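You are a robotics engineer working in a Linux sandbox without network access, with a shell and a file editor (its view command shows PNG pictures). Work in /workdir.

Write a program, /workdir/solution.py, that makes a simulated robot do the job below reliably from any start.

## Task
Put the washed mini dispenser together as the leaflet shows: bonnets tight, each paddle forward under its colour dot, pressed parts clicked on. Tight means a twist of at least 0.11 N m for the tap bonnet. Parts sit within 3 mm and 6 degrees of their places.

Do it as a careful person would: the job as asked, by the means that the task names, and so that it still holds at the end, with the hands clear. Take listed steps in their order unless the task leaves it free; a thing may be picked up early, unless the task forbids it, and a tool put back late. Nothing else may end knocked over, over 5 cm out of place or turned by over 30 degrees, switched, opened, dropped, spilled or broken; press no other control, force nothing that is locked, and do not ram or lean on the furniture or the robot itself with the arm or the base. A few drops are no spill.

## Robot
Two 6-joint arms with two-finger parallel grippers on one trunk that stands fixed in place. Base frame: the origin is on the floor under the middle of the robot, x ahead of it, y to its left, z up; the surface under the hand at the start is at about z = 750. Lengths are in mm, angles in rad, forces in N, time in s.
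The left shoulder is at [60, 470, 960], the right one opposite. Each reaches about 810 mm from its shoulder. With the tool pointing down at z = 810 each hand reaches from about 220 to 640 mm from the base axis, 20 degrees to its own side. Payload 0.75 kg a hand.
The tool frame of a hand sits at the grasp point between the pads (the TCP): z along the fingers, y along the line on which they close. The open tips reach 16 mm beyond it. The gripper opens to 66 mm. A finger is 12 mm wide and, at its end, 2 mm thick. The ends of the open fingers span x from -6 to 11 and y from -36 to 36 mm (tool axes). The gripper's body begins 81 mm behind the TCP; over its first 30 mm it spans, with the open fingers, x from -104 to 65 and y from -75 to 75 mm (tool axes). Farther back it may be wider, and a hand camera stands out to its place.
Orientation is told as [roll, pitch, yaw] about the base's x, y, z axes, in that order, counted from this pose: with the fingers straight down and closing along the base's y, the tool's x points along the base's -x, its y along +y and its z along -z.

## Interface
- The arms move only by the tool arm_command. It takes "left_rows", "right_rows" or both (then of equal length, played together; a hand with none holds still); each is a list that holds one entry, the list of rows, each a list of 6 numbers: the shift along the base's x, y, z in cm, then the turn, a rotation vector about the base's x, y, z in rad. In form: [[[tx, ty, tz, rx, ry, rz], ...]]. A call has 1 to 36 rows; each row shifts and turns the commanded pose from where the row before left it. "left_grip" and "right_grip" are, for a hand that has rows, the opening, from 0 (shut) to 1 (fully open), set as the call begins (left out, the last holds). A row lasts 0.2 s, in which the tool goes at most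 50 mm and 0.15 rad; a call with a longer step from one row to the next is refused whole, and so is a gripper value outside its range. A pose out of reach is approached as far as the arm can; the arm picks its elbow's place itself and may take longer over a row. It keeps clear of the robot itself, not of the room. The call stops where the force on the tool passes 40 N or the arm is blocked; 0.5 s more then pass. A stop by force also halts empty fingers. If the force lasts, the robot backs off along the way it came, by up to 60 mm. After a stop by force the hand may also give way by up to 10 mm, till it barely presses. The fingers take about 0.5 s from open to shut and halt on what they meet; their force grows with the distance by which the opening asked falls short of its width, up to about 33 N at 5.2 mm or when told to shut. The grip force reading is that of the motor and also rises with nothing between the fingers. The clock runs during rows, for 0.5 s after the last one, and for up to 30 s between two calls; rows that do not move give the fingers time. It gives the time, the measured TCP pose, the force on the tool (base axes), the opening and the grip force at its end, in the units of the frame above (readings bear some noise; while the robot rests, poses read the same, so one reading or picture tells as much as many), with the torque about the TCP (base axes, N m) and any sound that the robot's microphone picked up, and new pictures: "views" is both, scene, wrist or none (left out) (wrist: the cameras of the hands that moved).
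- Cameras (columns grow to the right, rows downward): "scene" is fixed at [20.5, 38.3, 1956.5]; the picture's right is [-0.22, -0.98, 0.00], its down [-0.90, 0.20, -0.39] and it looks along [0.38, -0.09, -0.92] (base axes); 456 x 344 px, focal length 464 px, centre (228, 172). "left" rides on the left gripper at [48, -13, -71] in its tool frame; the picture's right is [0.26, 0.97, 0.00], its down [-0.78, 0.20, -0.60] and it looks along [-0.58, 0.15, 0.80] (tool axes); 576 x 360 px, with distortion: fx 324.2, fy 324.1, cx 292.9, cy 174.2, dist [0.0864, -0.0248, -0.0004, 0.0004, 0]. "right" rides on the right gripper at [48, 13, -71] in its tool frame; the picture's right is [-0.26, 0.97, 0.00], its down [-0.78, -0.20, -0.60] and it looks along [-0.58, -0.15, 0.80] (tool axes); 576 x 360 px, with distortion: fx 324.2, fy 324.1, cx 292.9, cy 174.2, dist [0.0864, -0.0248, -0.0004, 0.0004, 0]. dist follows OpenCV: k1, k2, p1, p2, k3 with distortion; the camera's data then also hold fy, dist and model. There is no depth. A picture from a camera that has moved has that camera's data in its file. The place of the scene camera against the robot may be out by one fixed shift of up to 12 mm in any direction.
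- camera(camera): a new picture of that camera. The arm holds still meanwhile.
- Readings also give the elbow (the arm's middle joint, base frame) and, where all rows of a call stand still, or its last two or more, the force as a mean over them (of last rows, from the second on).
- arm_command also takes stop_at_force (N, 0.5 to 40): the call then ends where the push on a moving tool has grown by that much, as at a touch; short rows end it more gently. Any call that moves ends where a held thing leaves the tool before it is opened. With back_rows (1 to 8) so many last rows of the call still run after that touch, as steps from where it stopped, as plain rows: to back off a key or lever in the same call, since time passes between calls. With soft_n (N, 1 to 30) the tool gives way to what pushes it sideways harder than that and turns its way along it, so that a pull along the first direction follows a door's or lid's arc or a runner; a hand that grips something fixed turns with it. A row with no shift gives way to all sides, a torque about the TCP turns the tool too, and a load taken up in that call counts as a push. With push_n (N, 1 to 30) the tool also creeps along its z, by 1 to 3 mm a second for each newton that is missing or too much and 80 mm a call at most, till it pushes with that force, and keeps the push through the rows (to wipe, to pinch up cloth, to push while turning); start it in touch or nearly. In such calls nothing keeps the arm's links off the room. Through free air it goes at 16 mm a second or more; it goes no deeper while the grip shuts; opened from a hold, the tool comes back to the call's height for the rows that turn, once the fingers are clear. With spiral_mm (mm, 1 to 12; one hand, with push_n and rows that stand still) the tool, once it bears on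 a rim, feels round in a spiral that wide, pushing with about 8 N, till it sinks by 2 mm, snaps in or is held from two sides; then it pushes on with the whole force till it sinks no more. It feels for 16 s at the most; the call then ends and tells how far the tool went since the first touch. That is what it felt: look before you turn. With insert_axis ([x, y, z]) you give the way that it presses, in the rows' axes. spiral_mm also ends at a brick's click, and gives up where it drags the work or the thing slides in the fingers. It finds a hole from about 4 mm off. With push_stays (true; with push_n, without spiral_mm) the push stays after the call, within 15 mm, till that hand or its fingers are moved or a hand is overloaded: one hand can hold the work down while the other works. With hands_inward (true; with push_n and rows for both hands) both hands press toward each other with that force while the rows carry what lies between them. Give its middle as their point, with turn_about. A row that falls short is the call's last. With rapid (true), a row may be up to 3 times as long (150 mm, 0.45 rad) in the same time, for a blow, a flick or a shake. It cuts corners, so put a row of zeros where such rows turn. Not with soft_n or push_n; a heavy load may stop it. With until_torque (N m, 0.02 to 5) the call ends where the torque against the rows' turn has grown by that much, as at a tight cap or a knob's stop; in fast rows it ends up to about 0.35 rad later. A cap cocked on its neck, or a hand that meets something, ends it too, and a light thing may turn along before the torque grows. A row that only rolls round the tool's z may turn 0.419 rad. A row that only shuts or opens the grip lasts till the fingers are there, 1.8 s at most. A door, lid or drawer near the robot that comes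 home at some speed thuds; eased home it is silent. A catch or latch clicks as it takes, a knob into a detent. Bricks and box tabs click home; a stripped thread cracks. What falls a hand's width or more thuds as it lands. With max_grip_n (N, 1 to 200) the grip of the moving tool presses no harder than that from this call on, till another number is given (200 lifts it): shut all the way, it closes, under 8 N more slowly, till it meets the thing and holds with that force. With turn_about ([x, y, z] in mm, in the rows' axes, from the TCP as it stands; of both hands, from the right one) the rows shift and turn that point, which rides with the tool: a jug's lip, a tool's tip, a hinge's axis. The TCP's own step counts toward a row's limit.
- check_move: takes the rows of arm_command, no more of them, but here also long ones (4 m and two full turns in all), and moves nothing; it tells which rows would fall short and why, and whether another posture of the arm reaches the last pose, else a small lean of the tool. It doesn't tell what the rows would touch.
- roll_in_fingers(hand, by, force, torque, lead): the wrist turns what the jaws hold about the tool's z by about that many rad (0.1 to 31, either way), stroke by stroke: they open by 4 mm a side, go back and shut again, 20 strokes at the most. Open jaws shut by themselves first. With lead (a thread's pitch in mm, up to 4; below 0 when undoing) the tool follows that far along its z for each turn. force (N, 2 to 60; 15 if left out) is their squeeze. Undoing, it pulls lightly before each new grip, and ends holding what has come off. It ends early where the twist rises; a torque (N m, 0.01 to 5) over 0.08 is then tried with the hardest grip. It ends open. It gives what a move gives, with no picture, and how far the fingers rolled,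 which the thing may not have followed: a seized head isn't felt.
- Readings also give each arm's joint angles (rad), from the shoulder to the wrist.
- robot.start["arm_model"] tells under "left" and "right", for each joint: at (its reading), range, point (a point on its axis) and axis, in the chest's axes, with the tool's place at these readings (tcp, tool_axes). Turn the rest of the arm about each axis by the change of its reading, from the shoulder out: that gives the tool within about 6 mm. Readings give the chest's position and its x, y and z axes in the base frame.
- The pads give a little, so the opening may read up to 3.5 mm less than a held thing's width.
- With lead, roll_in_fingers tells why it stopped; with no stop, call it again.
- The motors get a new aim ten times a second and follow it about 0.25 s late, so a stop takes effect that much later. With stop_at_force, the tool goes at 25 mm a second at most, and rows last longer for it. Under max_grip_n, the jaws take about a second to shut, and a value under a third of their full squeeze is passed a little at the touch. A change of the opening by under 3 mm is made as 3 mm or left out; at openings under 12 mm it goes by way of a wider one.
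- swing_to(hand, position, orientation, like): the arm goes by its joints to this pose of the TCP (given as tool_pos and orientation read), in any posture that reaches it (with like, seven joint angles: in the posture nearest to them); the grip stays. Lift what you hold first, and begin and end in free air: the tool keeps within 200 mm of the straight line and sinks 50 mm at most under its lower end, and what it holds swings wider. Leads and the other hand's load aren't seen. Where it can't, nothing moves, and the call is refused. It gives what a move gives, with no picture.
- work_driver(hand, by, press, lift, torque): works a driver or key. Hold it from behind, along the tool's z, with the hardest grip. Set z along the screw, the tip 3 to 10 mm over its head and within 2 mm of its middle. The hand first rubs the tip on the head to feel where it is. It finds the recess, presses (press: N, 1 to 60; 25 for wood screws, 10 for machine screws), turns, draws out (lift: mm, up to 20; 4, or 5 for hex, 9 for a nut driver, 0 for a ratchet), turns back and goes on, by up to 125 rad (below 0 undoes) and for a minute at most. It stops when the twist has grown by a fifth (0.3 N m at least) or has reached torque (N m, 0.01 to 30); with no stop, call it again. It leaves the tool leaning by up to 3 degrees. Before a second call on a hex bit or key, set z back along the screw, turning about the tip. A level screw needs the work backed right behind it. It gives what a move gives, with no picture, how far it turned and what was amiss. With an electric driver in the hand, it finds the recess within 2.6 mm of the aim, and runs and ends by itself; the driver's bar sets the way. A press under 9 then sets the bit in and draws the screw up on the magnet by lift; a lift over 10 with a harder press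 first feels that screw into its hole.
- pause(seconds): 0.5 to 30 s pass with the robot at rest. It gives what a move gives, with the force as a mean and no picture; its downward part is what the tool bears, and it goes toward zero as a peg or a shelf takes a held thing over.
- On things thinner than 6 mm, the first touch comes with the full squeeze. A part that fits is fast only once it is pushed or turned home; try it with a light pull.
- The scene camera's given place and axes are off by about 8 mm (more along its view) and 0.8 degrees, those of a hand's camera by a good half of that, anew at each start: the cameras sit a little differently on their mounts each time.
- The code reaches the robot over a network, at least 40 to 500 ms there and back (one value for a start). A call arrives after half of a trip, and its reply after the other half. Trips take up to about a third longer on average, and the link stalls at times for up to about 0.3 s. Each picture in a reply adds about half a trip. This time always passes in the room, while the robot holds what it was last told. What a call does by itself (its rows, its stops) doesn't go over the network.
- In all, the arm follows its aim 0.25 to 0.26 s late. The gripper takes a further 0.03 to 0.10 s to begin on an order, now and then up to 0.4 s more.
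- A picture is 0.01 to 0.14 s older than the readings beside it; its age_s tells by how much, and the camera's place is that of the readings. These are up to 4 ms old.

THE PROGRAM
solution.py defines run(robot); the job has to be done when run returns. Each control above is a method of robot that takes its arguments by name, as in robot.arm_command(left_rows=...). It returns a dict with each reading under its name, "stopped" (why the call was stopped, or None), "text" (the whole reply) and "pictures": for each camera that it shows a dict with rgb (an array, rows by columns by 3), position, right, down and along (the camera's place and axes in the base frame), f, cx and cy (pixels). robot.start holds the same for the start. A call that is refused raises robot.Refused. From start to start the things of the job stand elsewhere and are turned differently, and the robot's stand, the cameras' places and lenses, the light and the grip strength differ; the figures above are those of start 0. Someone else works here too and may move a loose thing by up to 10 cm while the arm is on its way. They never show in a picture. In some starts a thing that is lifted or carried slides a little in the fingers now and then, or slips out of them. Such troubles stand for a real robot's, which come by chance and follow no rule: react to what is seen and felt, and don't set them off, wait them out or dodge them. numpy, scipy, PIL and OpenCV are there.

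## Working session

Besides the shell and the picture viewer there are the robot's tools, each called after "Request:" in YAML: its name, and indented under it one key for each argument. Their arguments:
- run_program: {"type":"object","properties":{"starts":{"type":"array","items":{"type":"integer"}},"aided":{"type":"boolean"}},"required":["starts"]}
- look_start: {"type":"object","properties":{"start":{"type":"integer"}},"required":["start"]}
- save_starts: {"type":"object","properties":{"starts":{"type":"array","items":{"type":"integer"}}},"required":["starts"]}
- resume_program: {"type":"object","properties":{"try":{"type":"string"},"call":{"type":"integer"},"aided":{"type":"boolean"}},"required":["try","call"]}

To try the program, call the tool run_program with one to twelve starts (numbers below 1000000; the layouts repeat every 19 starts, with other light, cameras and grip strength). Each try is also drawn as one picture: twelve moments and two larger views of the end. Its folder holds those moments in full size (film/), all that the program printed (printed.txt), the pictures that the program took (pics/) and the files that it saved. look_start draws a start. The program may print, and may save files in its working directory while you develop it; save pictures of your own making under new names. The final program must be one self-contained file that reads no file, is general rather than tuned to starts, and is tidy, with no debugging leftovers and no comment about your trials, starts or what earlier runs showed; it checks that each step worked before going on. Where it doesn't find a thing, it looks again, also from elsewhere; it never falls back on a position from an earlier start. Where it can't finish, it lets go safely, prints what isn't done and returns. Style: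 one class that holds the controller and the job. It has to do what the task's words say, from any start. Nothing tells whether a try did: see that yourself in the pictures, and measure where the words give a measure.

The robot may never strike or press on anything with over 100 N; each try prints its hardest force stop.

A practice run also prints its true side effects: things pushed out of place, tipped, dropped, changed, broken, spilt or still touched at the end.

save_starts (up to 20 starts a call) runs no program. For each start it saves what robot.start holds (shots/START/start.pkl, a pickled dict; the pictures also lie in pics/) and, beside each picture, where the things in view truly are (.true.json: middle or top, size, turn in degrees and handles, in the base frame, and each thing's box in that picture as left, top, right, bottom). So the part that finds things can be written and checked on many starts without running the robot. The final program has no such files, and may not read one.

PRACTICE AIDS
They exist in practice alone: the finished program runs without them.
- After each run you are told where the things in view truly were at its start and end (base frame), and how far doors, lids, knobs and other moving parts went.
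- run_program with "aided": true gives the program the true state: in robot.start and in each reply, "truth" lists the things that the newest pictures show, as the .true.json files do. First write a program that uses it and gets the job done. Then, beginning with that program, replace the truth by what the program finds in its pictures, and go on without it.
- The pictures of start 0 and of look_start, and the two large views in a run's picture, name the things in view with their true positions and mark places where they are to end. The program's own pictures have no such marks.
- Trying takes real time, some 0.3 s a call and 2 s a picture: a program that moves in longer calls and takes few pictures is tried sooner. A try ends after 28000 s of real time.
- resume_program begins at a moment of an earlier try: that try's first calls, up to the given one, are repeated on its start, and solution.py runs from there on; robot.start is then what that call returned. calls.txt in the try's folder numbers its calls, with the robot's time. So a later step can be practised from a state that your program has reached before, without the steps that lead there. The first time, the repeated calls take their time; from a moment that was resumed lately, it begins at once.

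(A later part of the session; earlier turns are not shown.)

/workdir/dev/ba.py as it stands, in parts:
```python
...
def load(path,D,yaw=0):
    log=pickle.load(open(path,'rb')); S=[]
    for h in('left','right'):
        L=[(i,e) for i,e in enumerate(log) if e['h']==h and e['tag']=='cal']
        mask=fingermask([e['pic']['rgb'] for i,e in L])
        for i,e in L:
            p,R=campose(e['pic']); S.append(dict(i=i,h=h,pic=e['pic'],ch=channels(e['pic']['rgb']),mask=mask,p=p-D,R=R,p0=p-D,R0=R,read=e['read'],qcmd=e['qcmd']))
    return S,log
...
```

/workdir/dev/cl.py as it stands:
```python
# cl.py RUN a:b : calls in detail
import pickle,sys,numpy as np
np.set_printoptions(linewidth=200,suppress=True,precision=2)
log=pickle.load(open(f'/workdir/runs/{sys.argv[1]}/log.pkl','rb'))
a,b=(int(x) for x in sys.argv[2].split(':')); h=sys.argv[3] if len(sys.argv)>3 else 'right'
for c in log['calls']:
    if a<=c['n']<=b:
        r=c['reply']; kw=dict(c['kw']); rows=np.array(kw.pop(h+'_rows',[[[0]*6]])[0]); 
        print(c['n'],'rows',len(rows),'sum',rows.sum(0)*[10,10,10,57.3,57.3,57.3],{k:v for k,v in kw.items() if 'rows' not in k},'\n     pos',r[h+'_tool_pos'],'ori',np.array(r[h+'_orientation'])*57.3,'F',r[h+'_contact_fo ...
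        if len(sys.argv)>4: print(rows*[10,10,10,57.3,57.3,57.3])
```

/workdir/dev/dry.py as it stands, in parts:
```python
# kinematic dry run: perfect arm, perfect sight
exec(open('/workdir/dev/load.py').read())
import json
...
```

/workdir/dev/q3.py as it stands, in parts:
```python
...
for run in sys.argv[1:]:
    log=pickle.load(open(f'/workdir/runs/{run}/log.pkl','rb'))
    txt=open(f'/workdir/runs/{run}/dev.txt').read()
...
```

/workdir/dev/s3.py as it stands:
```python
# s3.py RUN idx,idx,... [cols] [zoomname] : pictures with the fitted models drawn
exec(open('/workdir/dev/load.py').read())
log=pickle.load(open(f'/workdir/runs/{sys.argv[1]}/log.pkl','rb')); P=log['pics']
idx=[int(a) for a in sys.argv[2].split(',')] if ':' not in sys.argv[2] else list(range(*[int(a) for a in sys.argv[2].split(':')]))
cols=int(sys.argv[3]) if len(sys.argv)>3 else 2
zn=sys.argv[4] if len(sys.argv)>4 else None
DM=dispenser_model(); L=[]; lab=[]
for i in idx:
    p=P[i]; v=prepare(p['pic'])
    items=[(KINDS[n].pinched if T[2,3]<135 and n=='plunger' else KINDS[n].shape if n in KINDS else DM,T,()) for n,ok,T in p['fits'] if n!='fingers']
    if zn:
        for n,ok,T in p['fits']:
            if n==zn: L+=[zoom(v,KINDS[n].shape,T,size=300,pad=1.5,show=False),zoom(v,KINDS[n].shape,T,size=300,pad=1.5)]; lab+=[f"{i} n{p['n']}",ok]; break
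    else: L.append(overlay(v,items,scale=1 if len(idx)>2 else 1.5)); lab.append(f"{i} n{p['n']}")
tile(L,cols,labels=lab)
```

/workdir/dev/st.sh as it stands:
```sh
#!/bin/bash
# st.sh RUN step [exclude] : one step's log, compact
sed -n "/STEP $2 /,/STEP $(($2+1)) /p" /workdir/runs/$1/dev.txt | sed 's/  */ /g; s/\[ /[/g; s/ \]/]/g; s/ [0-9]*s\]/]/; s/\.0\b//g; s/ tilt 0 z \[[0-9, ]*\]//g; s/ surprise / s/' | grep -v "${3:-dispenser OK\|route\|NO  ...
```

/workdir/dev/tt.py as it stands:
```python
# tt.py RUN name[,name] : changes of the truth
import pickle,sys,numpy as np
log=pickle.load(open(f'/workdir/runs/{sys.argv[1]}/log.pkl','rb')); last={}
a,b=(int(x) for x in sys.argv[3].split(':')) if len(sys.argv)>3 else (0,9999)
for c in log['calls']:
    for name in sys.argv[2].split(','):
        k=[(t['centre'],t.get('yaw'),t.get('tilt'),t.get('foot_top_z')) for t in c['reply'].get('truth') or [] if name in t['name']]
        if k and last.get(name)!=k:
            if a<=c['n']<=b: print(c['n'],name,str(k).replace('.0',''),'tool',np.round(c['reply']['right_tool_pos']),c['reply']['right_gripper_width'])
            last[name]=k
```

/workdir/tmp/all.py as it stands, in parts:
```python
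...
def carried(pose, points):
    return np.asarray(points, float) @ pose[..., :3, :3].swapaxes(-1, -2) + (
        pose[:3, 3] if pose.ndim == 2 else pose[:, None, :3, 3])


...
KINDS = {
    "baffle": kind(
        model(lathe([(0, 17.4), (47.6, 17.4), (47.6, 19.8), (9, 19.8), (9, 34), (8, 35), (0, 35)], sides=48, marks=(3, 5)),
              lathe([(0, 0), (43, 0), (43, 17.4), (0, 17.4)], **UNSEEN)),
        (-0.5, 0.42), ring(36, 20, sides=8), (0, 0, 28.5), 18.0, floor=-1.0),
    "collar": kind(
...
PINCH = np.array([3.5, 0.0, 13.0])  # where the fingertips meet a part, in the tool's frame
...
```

View /workdir/runs/036_start143/film.png

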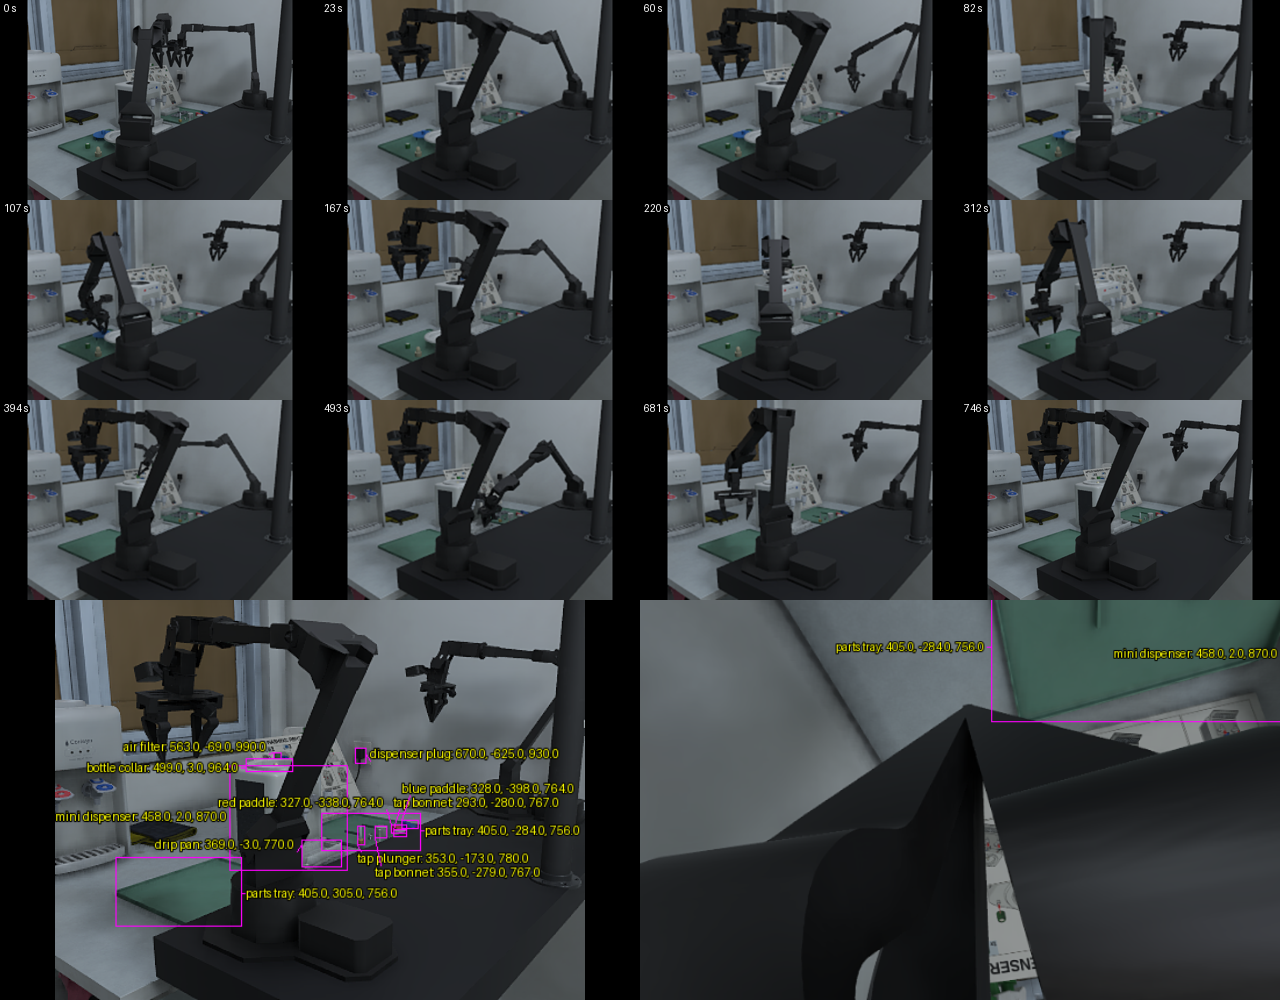

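```bash
cd /workdir && for x in "031_start3 476:482 left" "032_start107 571:575 right" "034_start114 405:409 right" "034_start117 429:433 left"; do set -- $x; echo "== $1"; n=${2#*:}; grep -B6 "left the tool" runs/$1/dev.txt | cut -c1-170 | grep -v route | tail -8; python3 dev/cl.py $1 $2 $3 | cut -c1-260; done
```

```text
== 031_start3
--
[480 725s] pic 15 left dispenser NO share 0.40 n 48 surprise 1.9 step [ 2.59  1.68  0.83 -0.   -0.06  0.05]
[480 725s] pic 15 left dispenser OK share 0.73 n 48 surprise 2.2 step [-7.01 -5.73 -4.21 -0.04 -0.34  0.59]
[480 725s] pic 15 left bonnet OK share 0.84 n 148 surprise 4.0 step [-1.24 -0.54 -0.18 -0.06  0.57  0.17]
[480 725s] pic 15 left bonnet OK share 0.85 n 148 surprise 3.2 step [-1.32 -0.54 -0.12 -0.08  0.4   0.15]
[480 725s] pic 15 left bonnet OK share 0.85 n 149 surprise 1.4 step [-1.42 -0.57 -0.16 -0.    0.18  0.09]
[480 725s] bonnet [ 0.79 -1.17 -0.03  0.16 -0.12  0.  ]
[481 756s]    >> stopped in row 20 (left hand): the held thing left the tool; the commanded pose is now the measured one
476 rows 1 sum [0. 0. 0. 0. 0. 0.] {'views': 'wrist'} 
     pos [385.6, 45.5, 964.3] ori [-0.92 -0.52 38.91] F [-9.0, 13.3, -4.4] w 43.2 q [0.92, 0.665, 0.89, -0.009, 1.571, 1.597] None None
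477 rows 15 sum [ -0.49  -1.27 -28.01   2.28   1.4   -0.17] {} 
     pos [384.3, 43.3, 939.8] ori [ 1.49 -0.69 38.91] F [-4.0, 5.6, 1.0] w 43.2 q [0.925, 0.714, 0.885, -0.01, 1.569, 1.602] None None
478 rows 31 sum [  0.57   0.49   7.21  -0.78   0.11 -79.97] {'max_grip_n': 20, 'until_torque': 0.22, 'left_grip': 0.0} 
     pos [370.1, 39.3, 939.6] ori [ -0.4    3.15 -41.71] F [-1.2, 1.4, -0.1] w 0.0 q [0.941, 0.712, 0.888, 0.017, 1.592, 0.213] None stopped in row 29 (left hand): the held thing left the tool; the commanded pose is now the measured one
479 rows 27 sum [14.49  4.65 -0.87 -0.9  -1.39 80.48] {'left_grip': 0.6515151515151515} 
     pos [371.4, 31.1, 937.3] ori [ 0.92  1.26 36.61] F [2.1, -14.4, 3.8] w 43.5 q [0.946, 0.714, 0.894, 0.023, 1.55, 1.583] None None
480 rows 1 sum [0. 0. 0. 0. 0. 0.] {'views': 'wrist'} 
     pos [374.8, 33.4, 937.2] ori [ 0.92  0.8  36.9 ] F [-0.5, -10.2, -0.8] w 43.2 q [0.941, 0.714, 0.894, 0.016, 1.55, 1.585] None None
481 rows 31 sum [ -0.81 -11.15  -4.26   0.66   0.27 -80.6 ] {'max_grip_n': 20, 'until_torque': 0.22, 'left_grip': 0.0} 
     pos [366.4, 27.2, 940.6] ori [  0.8    2.69 -14.38] F [-0.9, 0.7, 0.7] w 0.0 q [0.958, 0.747, 0.82, 0.021, 1.618, 0.707] None stopped in row 20 (left hand): the held thing left the tool; the commanded pose is now the measured one
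482 rows 19 sum [19.63  7.92 -2.19 -0.21 -1.49 52.55] {'left_grip': 0.6515151515151515} 
     pos [371.4, 21.1, 937.2] ori [ 1.09  1.32 35.53] F [-4.8, -11.9, 2.3] w 42.9 q [0.956, 0.761, 0.808, 0.023, 1.592, 1.574] None None
== 032_start107
[567 3166s] pic 125 right bonnet OK share 0.69 n 150 surprise 1.1 step [ 0.39 -0.83  0.34  3.9  -0.21  1.39]
[567 3166s] seen F [-2.9  2.3  3.1] w 32.0 q3 1.26 lag [ -9.  10. -13.   3. -20.   2.] part [-2.48 -1.4   3.83  1.4   0.24 -0.07] Tz 0.03 <[431.0, -84.0, 928.0] yaw -118.
[572 3182s] settled F [-2.6  1.5  9.4] w 31.6 q3 1.30 lag [ -9.  10.  -5.  -2. -16.   2.] part [-6.11 -0.44 -0.68  1.04 -0.65  0.02] Tz 0.06 <[427.0, -85.0, 923.0] yaw -1
[573 3185s] spot bonnet (-195, 0, 0) 14
[573 3185s] spin merit 3.6876998483312367
[574 3192s]    >> stopped in row 7 (right hand): the held thing left the tool; the commanded pose is now the measured one
571 rows 3 sum [ 0.02  0.06 -0.56  0.09 -0.07  0.02] {} 
     pos [427.9, -85.6, 941.5] ori [ -6.19 -13.41  47.62] F [-4.5, 1.0, 8.0] w 31.6 q [0.848, 0.485, 1.297, -0.124, 1.131, 0.07] None None
572 rows 3 sum [ 0.63  0.77 -1.49  0.25 -0.24  0.19] {} 
     pos [427.9, -85.6, 941.5] ori [ -6.07 -13.58  47.73] F [-2.6, 1.5, 9.4] w 31.6 q [0.848, 0.483, 1.302, -0.122, 1.124, 0.068] None None
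573 rows 4 sum [-6.55  0.51  2.65 -0.42  0.47  0.52] {} 
     pos [427.5, -85.8, 941.6] ori [ -6.13 -13.98  47.79] F [-1.8, 0.5, -1.6] w 31.6 q [0.848, 0.478, 1.311, -0.122, 1.115, 0.068] None None
574 rows 24 sum [ -62.02   72.16 -129.3     0.08   -1.63   17.94] {} 
     pos [424.0, -69.7, 1000.3] ori [ -7.39 -13.81  65.89] F [-0.7, -1.3, 1.8] w 3.1 q [0.853, 0.468, 1.129, -0.056, 1.278, -0.274] None stopped in row 7 (right hand): the held thing left the tool; the commanded pose is now the measured one
575 rows 7 sum [  8.91 -19.15  -5.74   2.93  -1.58 -10.8 ] {} 
     pos [431.5, -86.1, 984.6] ori [ -7.39 -15.87  55.52] F [9.0, 10.9, 2.7] w 0.0 q [0.836, 0.429, 1.253, -0.099, 1.173, -0.089] None None
== 034_start114
[403 1328s] pic 97 right bonnet OK share 0.84 n 196 surprise 2.0 step [-0.01 -0.1  -0.71 -0.24  0.05  0.02]
[403 1328s] pic 97 right bonnet OK share 0.83 n 196 surprise 1.6 step [-0.04 -0.09 -0.89 -0.15  0.02  0.01]
[403 1328s] pic 97 right bonnet OK share 0.85 n 197 surprise 0.7 step [-0.06 -0.09 -1.03 -0.09  0.02  0.01]
[403 1328s] bonnet [-0.29 -0.15  5.07 -0.17 -0.14  0.  ]
[404 1345s] stroke 4 4.7 twist 0.03 off [ 0.78 -1.83 25.08] <[408.0, -43.0, 927.0] yaw 75.0 tilt 0 z [914.0, 940.0]> <[499.0, -91.0, 870.0] yaw -90.0 tilt 0 z [750.0, 989
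[406 1370s] stroke 5 4.2 twist 0.12 off [-0.22 -2.02 23.51] <[407.0, -44.0, 927.0] yaw -4.0 tilt 0 z [914.0, 940.0]> <[498.0, -91.0, 870.0] yaw -90.0 tilt 0 z [750.0, 989
[408 1383s]    >> stopped in row 7 (right hand): the held thing left the tool; the commanded pose is now the measured one
405 rows 28 sum [ 0.87  4.77 -5.15  2.76 -1.78 80.22] {'right_grip': 0.6515151515151515} 
     pos [413.5, -46.4, 947.4] ori [ 2.18  2.12 36.61] F [4.3, 5.0, 0.8] w 43.0 q [0.859, 0.81, 0.682, 0.045, 1.677, 0.223] None None
406 rows 32 sum [ -0.6   -4.72   4.18  -1.87   2.8  -80.21] {'max_grip_n': 26, 'right_grip': 0.0} 
     pos [411.5, -51.4, 947.2] ori [ -2.12   2.92 -43.03] F [7.9, 8.9, 3.4] w 32.0 q [0.853, 0.784, 0.735, 0.054, 1.658, 1.604] None None
407 rows 28 sum [ 0.87  4.77 -5.15  2.43 -2.15 80.22] {'right_grip': 0.6515151515151515} 
     pos [414.3, -47.5, 954.7] ori [ 2.12  1.78 36.61] F [-12.3, -14.3, -4.6] w 43.0 q [0.857, 0.803, 0.672, 0.044, 1.689, 0.222] None None
408 rows 32 sum [ -0.83  -4.78   4.71  -1.87   2.8  -80.21] {'max_grip_n': 26, 'right_grip': 0.0} 
     pos [412.3, -46.2, 956.2] ori [ 2.52  1.6  37.02] F [-1.5, -2.1, 0.6] w 5.6 q [0.86, 0.798, 0.679, 0.049, 1.684, 0.22] None stopped in row 7 (right hand): the held thing left the tool; the commanded pose is now the measured one
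409 rows 1 sum [0. 0. 0. 0. 0. 0.] {'right_grip': 0.6515151515151515} 
     pos [412.3, -46.3, 957.4] ori [ 2.29  1.6  37.02] F [-6.4, -7.0, -2.6] w 42.7 q [0.86, 0.798, 0.674, 0.045, 1.689, 0.22] None None
== 034_start117
[425 1539s] pic 104 left bonnet OK share 0.80 n 185 surprise 2.0 step [ 0.12 -0.19 -1.04 -0.12 -0.11 -0.09]
[425 1539s] pic 104 left bonnet OK share 0.84 n 185 surprise 1.1 step [ 0.02 -0.25 -1.4   0.16 -0.29 -0.22]
[425 1539s] bonnet [-0.6  -0.81  2.04 -0.2   0.34  0.  ]
[426 1555s] stroke 12 1.1 twist 0.07 off [-1.92  0.86 18.74] <[378.0, 49.0, 924.0] yaw -68.0 tilt 0 z [911.0, 937.0]> <[466.0, -4.0, 870.0] yaw -93.0 tilt 0 z [750.0, 989
[428 1583s] stroke 13 0.7 twist 0.04 off [-2.39  0.74 18.58] <[378.0, 48.0, 923.0] yaw -148.0 tilt 0 z [910.0, 936.0]> <[466.0, -5.0, 870.0] yaw -93.0 tilt 0 z [750.0, 98
[430 1609s] stroke 14 0.2 twist 0.43 off [-1.09  0.11 19.32] <[378.0, 48.0, 923.0] yaw 161.0 tilt 0 z [910.0, 936.0]> <[465.0, -5.0, 870.0] yaw -93.0 tilt 0 z [750.0, 989
[432 1630s]    >> stopped in row 32 (left hand): the held thing left the tool; the commanded pose is now the measured one
429 rows 27 sum [ 0.1   4.01 13.57 -1.93 -0.16 80.25] {'left_grip': 0.6515151515151515} 
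     pos [379.4, 51.8, 939.9] ori [ 1.49 -0.23 37.02] F [0.6, -1.2, -4.3] w 43.2 q [0.92, 0.665, 0.972, -0.003, 1.531, 1.566] None None
430 rows 32 sum [ -0.13  -4.01 -14.02   0.86   1.59 -80.24] {'max_grip_n': 26, 'left_grip': 0.0} 
     pos [380.8, 49.9, 939.8] ori [  0.52   1.49 -40.91] F [-4.9, 8.8, 0.3] w 32.0 q [0.92, 0.677, 0.949, -0.003, 1.543, 0.206] None None
431 rows 28 sum [ 0.11  4.   13.57 -1.84 -0.3  80.25] {'left_grip': 0.6515151515151515} 
     pos [379.8, 51.5, 939.9] ori [ 1.49 -0.29 37.02] F [10.7, -13.5, 1.4] w 43.0 q [0.92, 0.667, 0.969, -0.003, 1.531, 1.566] None None
432 rows 32 sum [ -0.18  -3.94 -13.83   0.85   1.59 -80.25] {'max_grip_n': 26, 'left_grip': 0.0} 
     pos [366.1, 45.4, 940.4] ori [ -0.57   3.09 -43.72] F [-0.8, 1.4, 0.6] w 0.0 q [0.939, 0.675, 0.951, 0.019, 1.566, 0.176] None stopped in row 32 (left hand): the held thing left the tool; the commanded pose is now the measured one
433 rows 1 sum [0. 0. 0. 0. 0. 0.] {'left_grip': 0.6515151515151515} 
     pos [366.6, 45.3, 940.4] ori [ -0.63   2.92 -43.61] F [-1.1, 1.2, -0.3] w 43.2 q [0.939, 0.675, 0.951, 0.019, 1.564, 0.176] None None
```

```bash
cd /workdir && ls runs | tr '\n' ' '; for r in runs/03[0-6]_*; do echo -n "$(basename $r): "; grep -c "at grasp" $r/dev.txt; done | tr '\n' ' '
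```

```text
002_start1 003_start0 004_start0 005_start0 005_start11 006_start6 007_start6 008_start0 009_start0 010_start0 011_start0 012_start0 013_start0 013_start3 014_start0 014_start3 015_start0 015_start3 016_start0 017_start0 018_start0 019_start0 020_start0 020_start3 021_start0 021_start3 021_start6 022_start3 023_start3 024_start3 025_start3 026_start3 027_start3 028_start3 029_start3 030_start3 031_start3 032_start100 032_start101 032_start102 032_start103 032_start104 032_start105 032_start106 032_start107 034_start108 034_start110 034_start111 034_start112 034_start114 034_start115 034_start116 034_start117 034_start119 034_start120 034_start122 034_start126 035_start117 036_start133 036_start136 036_start137 036_start140 036_start141 036_start142 036_start143 036_start144 036_start147 036_start148 036_start149 036_start151 030_start3: 4 031_start3: 5 032_start100: 18 032_start101: 24 032_start102: 9 032_start103: 10 032_start104: 8 032_start105: 7 032_start106: 16 032_start107: 17 034_start108: 19 034_start110: 10 034_start111: 0 034_start112: 22 034_start114: 18 034_start115: 18 034_start116: 25 034_start117: 18 034_start119: 10 034_start120: 20 034_start122: 21 034_start126: 19 035_start117: 5 036_start133: 20 036_start136: 20 036_start137: 23 036_start140: 20 036_start141: 19 036_start142: 13 036_start143: 8 036_start144: 23 036_start147: 20 036_start148: 10 036_start149: 1 036_start151: 20 
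```

```bash
cd /workdir && cat dev/sw.py; cat > dev/slide.py <<'EOF'
# in-hand slides: the hold point of a held part in the tool frame, picture by picture
exec(open('/workdir/dev/load.py').read())
for run in sys.argv[1:]:
    log=pickle.load(open(f'/workdir/runs/{run}/log.pkl','rb')); out=[]; prev=None
    for i,p in enumerate(log['pics']):
        fits=[(n,ok,T) for n,ok,T in p['fits'] if n in KINDS and ok and abs(p['width']-KINDS[n].width)<4.5]
        for n,ok,T in fits[-1:]:
            rel=inv(p['tool'])@p['cam']@T; h=carried(rel,KINDS[n].hold)-PINCH
            if norm(h)<25:
                down=-p['tool'][2,:3]@h
                if prev and prev[0]==n and p['n']-prev[1]<12: out[-1].append(round(float(down),1))
                else: out.append([n[:4],p['n'],round(float(down),1)])
                prev=(n,p['n'])
    print(run[-3:],' '.join(f"{o[0]}{o[1]}{o[2:]}".replace(' ','') for o in out if max(np.abs(o[2:]))>1.9 or np.ptp(o[2:])>1.2))
EOF
python3 dev/slide.py $(cd runs; ls -d 032_* 034_* 036_*)
```

```text
import sys,re,glob,collections,numpy as np
# in-hand corrections after each take, and shares by part
res=collections.defaultdict(list)
for f in sorted(glob.glob('/workdir/runs/03[2-9]_*/dev.txt')+glob.glob('/workdir/runs/04*/dev.txt')):
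    L=open(f).read().split('\n'); plan={}
    for i,l in enumerate(L):
        m=re.search(r'plan (\w+) (.*) lean (\d+) here',l)
        if m: plan[m[2]]=int(m[3])
        if '] width' in l:
            best=None
            for k in L[i+1:i+4]:
                m=re.search(r'pic \d+ (\w+) (.*) (OK|NO) share ([\d.]+) n \d+ surprise [\d.]+ step \[(.*)\]',k)
                if m and (best is None or float(m[4])>best[0]): best=(float(m[4]),m[2],np.array(m[5].split(),float))
            if best: res[best[1].replace('red ','').replace('blue ','')].append((plan.get(best[1]),best[0],best[2][3:],f.split('/')[3][-3:]))
for name in sys.argv[1:]:
    print(name)
    for r in sorted(res[name],key=lambda r:r[0] or 0): print('  ',r)
for name,R in res.items(): print(name,len(R),np.percentile([r[1] for r in R],[0,10,50]).round(2),'swing',np.percentile([abs(r[2][1]) for r in R],[50,90,100]).round(1))
100 pan193[2.7] pan209[3.9,3.7,3.6] spri315[-1.3,-0.6,0.3] spri338[2.7,6.0,1.8] spri360[3.3,4.9,3.6] spri386[4.2,3.5,2.9]
101 baff67[-1.2,-2.2,-1.3] coll149[1.4,3.7,3.7] filt233[-2.0,-1.8,-1.8] pan272[-2.4,-2.4,-2.5] gril332[4.1,4.1,4.1] gril358[0.9,3.0,9.0,3.3,3.3] plun385[1.8,2.3,2.4] spri430[0.1,1.1,1.7] spri453[-0.2,-2.5,-1.3] bonn478[0.3,6.9,6.9]
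102 baff54[2.5,2.3,2.4]
103 baff94[-1.9,-2.0,-2.0]
104 baff57[-2.0,-0.0,-0.4]
105 baff62[-2.1,-2.0,-2.2]
106 gril259[-0.2,1.7,0.9] gril321[0.0,0.5,-1.2] gril345[1.0,4.0,6.6] gril369[4.8,4.8,4.9] gril389[4.2,5.7,5.7]
107 spri356[-0.4,-2.0,-2.5] bonn562[-0.4,0.5,1.4]
108 baff58[-2.4,-3.2,-2.3] coll86[-2.4,-1.9,-2.0] plun283[1.2,1.9,2.2] plun305[2.2,2.7,3.1] spri327[-2.5,-2.5,-3.6] spri350[-0.6,-1.8,-1.9]
110 gril245[1.0,2.1,1.8]
111 
112 baff62[-1.0,-2.4,-0.6] coll110[-1.0,1.8,1.5] spri350[0.5,0.6,3.4] spri372[3.5,-1.2,-2.5]
114 coll106[-2.5,-2.5,-2.5] filt191[-2.3,-2.2,-2.2] plun304[1.6,2.1,2.4] spri326[1.0,1.5,2.2,1.0,1.6] red520[2.0,2.2,2.0]
115 baff55[0.8,-0.4,1.2] filt144[-3.1] plun276[1.6,3.8,2.5] spri303[-0.4,-2.1,0.0] spri325[3.0,-0.7,-0.8] red500[2.3,2.5,2.5]
116 filt238[-1.6,-2.0,-1.9] spri422[-1.9,1.1,0.0] red639[2.0] blue681[1.0,1.1,2.1]
117 baff72[1.3,1.4,2.0] filt196[-2.1,-2.1,-2.2] pan219[-0.3,4.2,6.0] spri331[-1.1,-1.4,-0.1] bonn499[-0.5,-0.4,0.8]
119 pan191[0.8,-0.3,3.4]
120 baff70[-1.8,-2.4,-2.3] coll116[0.4,1.9,2.0] pan238[2.6,-1.0,-1.1] plun333[1.6,2.1,2.3] spri352[0.0,0.0,-2.5]
122 baff60[2.3] gril260[2.8] spri372[2.2,0.8,1.0]
126 baff72[-2.3,-2.3,-1.6] pan243[-2.6,-2.5,-2.5] spri357[-2.4,-1.2,-3.6,-3.8,-3.9] spri394[0.4,-2.2,-1.3]
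133 plun322[3.7,2.5,2.8] spri368[1.8,-0.5,-1.0]
136 baff43[5.4] coll89[0.6,1.8,1.8] filt146[-2.2,-2.1,-2.2] spri314[-1.5,-1.9,-2.0]
137 baff41[-2.1] baff58[-1.3,-2.6,-2.7] spik137[2.0,2.2,2.1] pan211[2.9,-0.1,-0.1] plun300[1.4,4.4,3.6] spri321[3.4,0.4,0.2] spri343[2.0,2.0,2.6] spri367[1.6,1.2,2.0] spri397[2.4,0.6,1.9] bonn457[-0.3,2.3,2.6]
140 pan211[0.1,10.4,10.3] spri352[1.8,0.1,-1.3]
141 filt219[-2.0,-2.0,-2.1] gril313[-1.1,1.2,1.1] spri416[3.0,1.5,2.0] red569[2.1]
142 baff58[0.7,1.8,2.0] coll103[-2.3,-2.1,-2.1] gril237[2.3]
143 
144 coll103[-2.0,2.3,2.6] spik141[-1.3,2.7,2.6] pan203[0.4,3.8,3.8] spri350[-0.2,-0.8,-2.1] spri403[6.0,3.2,3.9] bonn425[-0.7,2.4,2.3] blue609[2.5,2.4,2.5]
147 baff36[2.5] baff53[-1.9,-0.5,-0.3] plun284[0.2,1.2,1.5] spri356[1.1,0.0,-0.3]
148 baff59[-2.2,-2.0,-1.7]
149 
151 baff58[0.8,0.7,-0.5] plun306[0.7,2.5,1.6] spri329[-1.7,-2.8,-2.8] spri352[-0.8,-2.0,-1.9]
```

```bash
cd /workdir && dev/st.sh 036_start149 0 "dispenser OK\|route\|spot " | cut -c1-200 | head -70; python3 dev/tt.py 036_start149 baffle
```

```text
[33] STEP 0 baffle
[33] plan right baffle None
[33] plan left baffle lean 28 here 2.3 there -8.8 q [-0.87 0.9 0.58 0.01 1.19 -0.07]
[33] plan right baffle lean 25 here 2.3 there 3.9 q [0.77 0.6 1.11 0.05 0.96 0.01]
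[33] plan left baffle lean 28 here 2.4 there -8.8 q [-0.87 0.9 0.58 0.01 1.19 -0.07]
[33] plan right baffle None
[33] plan left baffle lean 8 here 3.9 there 3.9 q [-1.15 0.71 1.4 -0.01 0.9 -0.1]
[33] relay left -9.041573815515589 4.913998170794073 [-180. 30. 0.] 0
[33] take left baffle 6.4 lean 8 here 3.9 there 3.9 q [-1.15 0.71 1.4 -0.01 0.9 -0.1]
[35] pic 20 left baffle NO share 0.24 n 240 s1.3 step [0.05 1.41 0.92 -0.15 -0.11 -0.]
[35] pic 20 left baffle NO share 0.19 n 234 s1.2 step [-2.03 1.85 1.48 -0.11 -0.03 -0.03]
[35] pic 20 left baffle NO share 0.26 n 171 s2.8 step [15.74 -11.52 -12.11 0.08 0.04 0.05]
[41] pic 23 left filter OK share 0.94 n 66 s1 step [0.51 -0.22 0.78 0.1 0.14 0.14]
[41] pic 23 left baffle OK share 0.87 n 142 s0.6 step [0.05 -0.28 0.98 0.49 -0.05 -0.03]
[41] plan right baffle None
[41] plan left baffle lean 31 here 2 there -7.9 q [-0.92 0.87 0.65 0.19 1.14 -0.42]
[41] plan right baffle lean 25 here 2.3 there 3.9 q [0.77 0.6 1.11 0.05 0.96 0.01]
[41] plan left baffle lean 31 here 2.2 there -7.9 q [-0.92 0.87 0.65 0.19 1.14 -0.42]
[41] plan right baffle None
[41] plan left baffle lean 8 here 3.7 there 3.9 q [-1.15 0.71 1.4 -0.01 0.9 -0.1]
[41] relay left -8.576981629185564 4.914035597299151 [-180. 30. 0.] 0
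[41] take left baffle 6.2 lean 8 here 3.7 there 3.9 q [-1.15 0.71 1.4 -0.01 0.9 -0.1]
[43] pic 24 left baffle OK share 0.83 n 241 s2 step [0.36 -0.94 1.59 0.01 -0.18 -0.18]
[43] pic 24 left baffle OK share 0.82 n 241 s2 step [0.36 -0.95 1.55 -0.02 -0.16 -0.19]
[43] pic 24 left baffle OK share 0.83 n 241 s2 step [0.36 -0.94 1.58 0.01 -0.16 -0.2]
[47] at grasp [-0.29 0.77 0.72 0.14 0.57 0.11]
[48] width 16.4 33.1
[49] >> stopped in row 10 (left hand): the held thing left the tool; the commanded pose is now the measured one
[56] pic 28 left spike OK share 0.78 n 115 s0.5 step [-0.26 0.11 0.29 0.08 -0.09 -0.05]
[60] pic 30 left filter OK share 0.95 n 62 s1.5 step [0.1 -1.16 0.03 0.25 0.08 -0.02]
[62] pic 31 left spike OK share 0.89 n 107 s0.9 step [-0.45 -0.34 -0.1 0.07 -0.01 0.04]
[78] pic 39 left spike OK share 0.91 n 154 s0.7 step [0.37 -0.35 0.22 0.07 0.13 0.11]
[85] pic 42 right pan OK share 0.97 n 288 s0.7 step [-0.2 -0.11 0.45 -0.01 0.01 0.03]
[85] pic 42 right grille OK share 0.88 n 513 s0.6 step [0.05 0.12 -0.13 0.03 -0.03 0.02]
[85] pic 42 right plunger OK share 0.96 n 53 s1.1 step [0.42 0.38 1.05 -0.08 0.03 0.05]
[85] pic 42 right spring OK share 0.90 n 40 s0.3 step [-0. -0.07 -0.01 0.19 -0.02 -0.02]
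[87] pic 43 right plunger OK share 0.94 n 51 s0.9 step [-0.63 -0.37 0.02 0.05 -0.15 -0.06]
[87] pic 43 right plunger OK share 0.93 n 55 s0.8 step [0.22 0.15 0.37 0.1 -0. 0.03]
[87] pic 43 right spring OK share 0.78 n 27 s0.4 step [0.04 0.04 0.11 0.05 -0.01 -0.02]
[87] pic 43 right spring OK share 0.97 n 30 s0.5 step [-0.07 -0.05 0.3 0.07 -0.2 -0.17]
[87] pic 43 right bonnet OK share 0.98 n 99 s0.3 step [0. -0.07 0.2 -0.04 -0.03 -0.02]
[87] pic 43 right bonnet OK share 0.95 n 88 s0.7 step [-0.06 -0. 0.02 0.04 0.06 0.05]
[87] pic 43 right red paddle OK share 0.89 n 106 s0.6 step [0.07 0.03 -0.23 0.22 0.08 0.04]
[89] pic 44 right pan OK share 0.83 n 240 s1.1 step [0.38 0.78 -0.36 -0.1 0.06 0.01]
[89] pic 44 right grille OK share 0.77 n 497 s0.5 step [0. -0.1 0.08 0.01 0.03 0.02]
[89] pic 44 right spring OK share 0.69 n 29 s0.5 step [0.06 -0.01 -0.15 0.05 -0.01 0.01]
[89] pic 44 right bonnet OK share 0.94 n 81 s0.6 step [-0.03 -0.07 -0.01 -0.03 0.04 0.01]
[89] pic 44 right red paddle OK share 0.94 n 95 s0.7 step [-0.07 -0.03 0.08 -0.14 -0.12 -0.08]
[89] pic 44 right blue paddle OK share 0.94 n 99 s0.4 step [0.04 -0.05 -0.2 0.27 -0.03 -0.02]
[91] pic 45 right plunger OK share 0.96 n 47 s0.8 step [-0.39 0.43 -0.18 -0.05 -0.05 -0.01]
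[91] pic 45 right plunger OK share 0.94 n 49 s0.2 step [-0.05 -0. -0.1 0.02 -0.01 -0.02]
[91] pic 45 right spring OK share 0.80 n 25 s0.5 step [-0.07 0.03 -0.14 -0.05 0.05 0.03]
[91] pic 45 right spring OK share 0.81 n 27 s0.3 step [0.04 -0.1 0.31 0.27 -0.02 -0.01]
[91] pic 45 right bonnet OK share 0.95 n 86 s0.8 step [-0.05 0.15 -0.16 0.12 0.01 -0.03]
[91] pic 45 right red paddle OK share 0.93 n 101 s0.5 step [0.08 0.01 -0.08 -0.06 0.01 0.01]
[91] pic 45 right blue paddle OK share 0.86 n 109 s1.6 step [-0.35 0.16 0.2 -0.14 -0.94 -0.38]
[93] pic 46 right grille OK share 0.93 n 314 s0.9 step [0.48 -0.01 0.22 -0.07 0.01 -0.02]
[93] pic 46 right plunger OK share 0.98 n 51 s1.1 step [-0.28 0.16 0.06 0.02 -0.04 0.01]
[93] pic 46 right plunger OK share 0.94 n 53 s0.9 step [-0.01 0.09 0.4 -0. -0.04 -0.01]
[93] pic 46 right spring OK share 0.82 n 28 s0.6 step [-0.06 0.02 -0.04 -0.09 0.05 0.02]
[93] pic 46 right spring OK share 0.94 n 31 s0.6 step [-0.08 -0.02 0.15 -0.08 -0.06 -0.07]
[93] pic 46 right bonnet OK share 0.99 n 78 s0.7 step [-0.05 0.04 0.07 0.02 -0.06 -0.05]
[93] pic 46 right bonnet OK share 0.93 n 97 s1.4 step [-0.05 0.11 0.29 -0.03 0.02 -0.]
[95] pic 47 right pan OK share 1.00 n 274 s0.7 step [0.48 -0.08 -0. -0.02 0.12 -0.]
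[95] pic 47 right grille OK share 0.83 n 351 s0.8 step [-0.06 0.01 0.27 -0.04 0.05 -0.03]
[97] pic 48 right pan OK share 0.97 n 405 s1.7 step [-0.86 0.65 -0.18 0.01 -0.1 0.]
[99] pic 49 right pan OK share 0.92 n 212 s0.6 step [-0.06 0.31 -0.19 -0.01 -0. -0.05]
[99] pic 49 right grille OK share 0.87 n 516 s0.9 step [0.19 0.04 -0.15 0.03 0. 0.05]
[99] pic 49 right plunger OK share 0.93 n 67 s0.9 step [0.05 -0.09 0.14 0.25 -0.03 -0.03]
[99] pic 49 right spring OK share 0.91 n 32 s0.5 step [0.05 -0.01 0.01 -0.06 -0.07 -0.04]
1 baffle [([504, 218, 771], -79, 0, [754, 789])] tool [ 302. -289. 1164.] 66.0
34 baffle [([463, 251, 771], -71, 0, [754, 789])] tool [ 308. -442. 1090.] 66.0
48 baffle [([463, 251, 772], -71, 0, [754, 789])] tool [ 307. -442. 1091.] 66.0
49 baffle [([480, 255, 771], -70, 0, [754, 789])] tool [ 307. -442. 1091.] 66.0
```

```bash
cd /workdir && python3 dev/s3.py 036_start149 24:33 3
```

```text
(no output)
```

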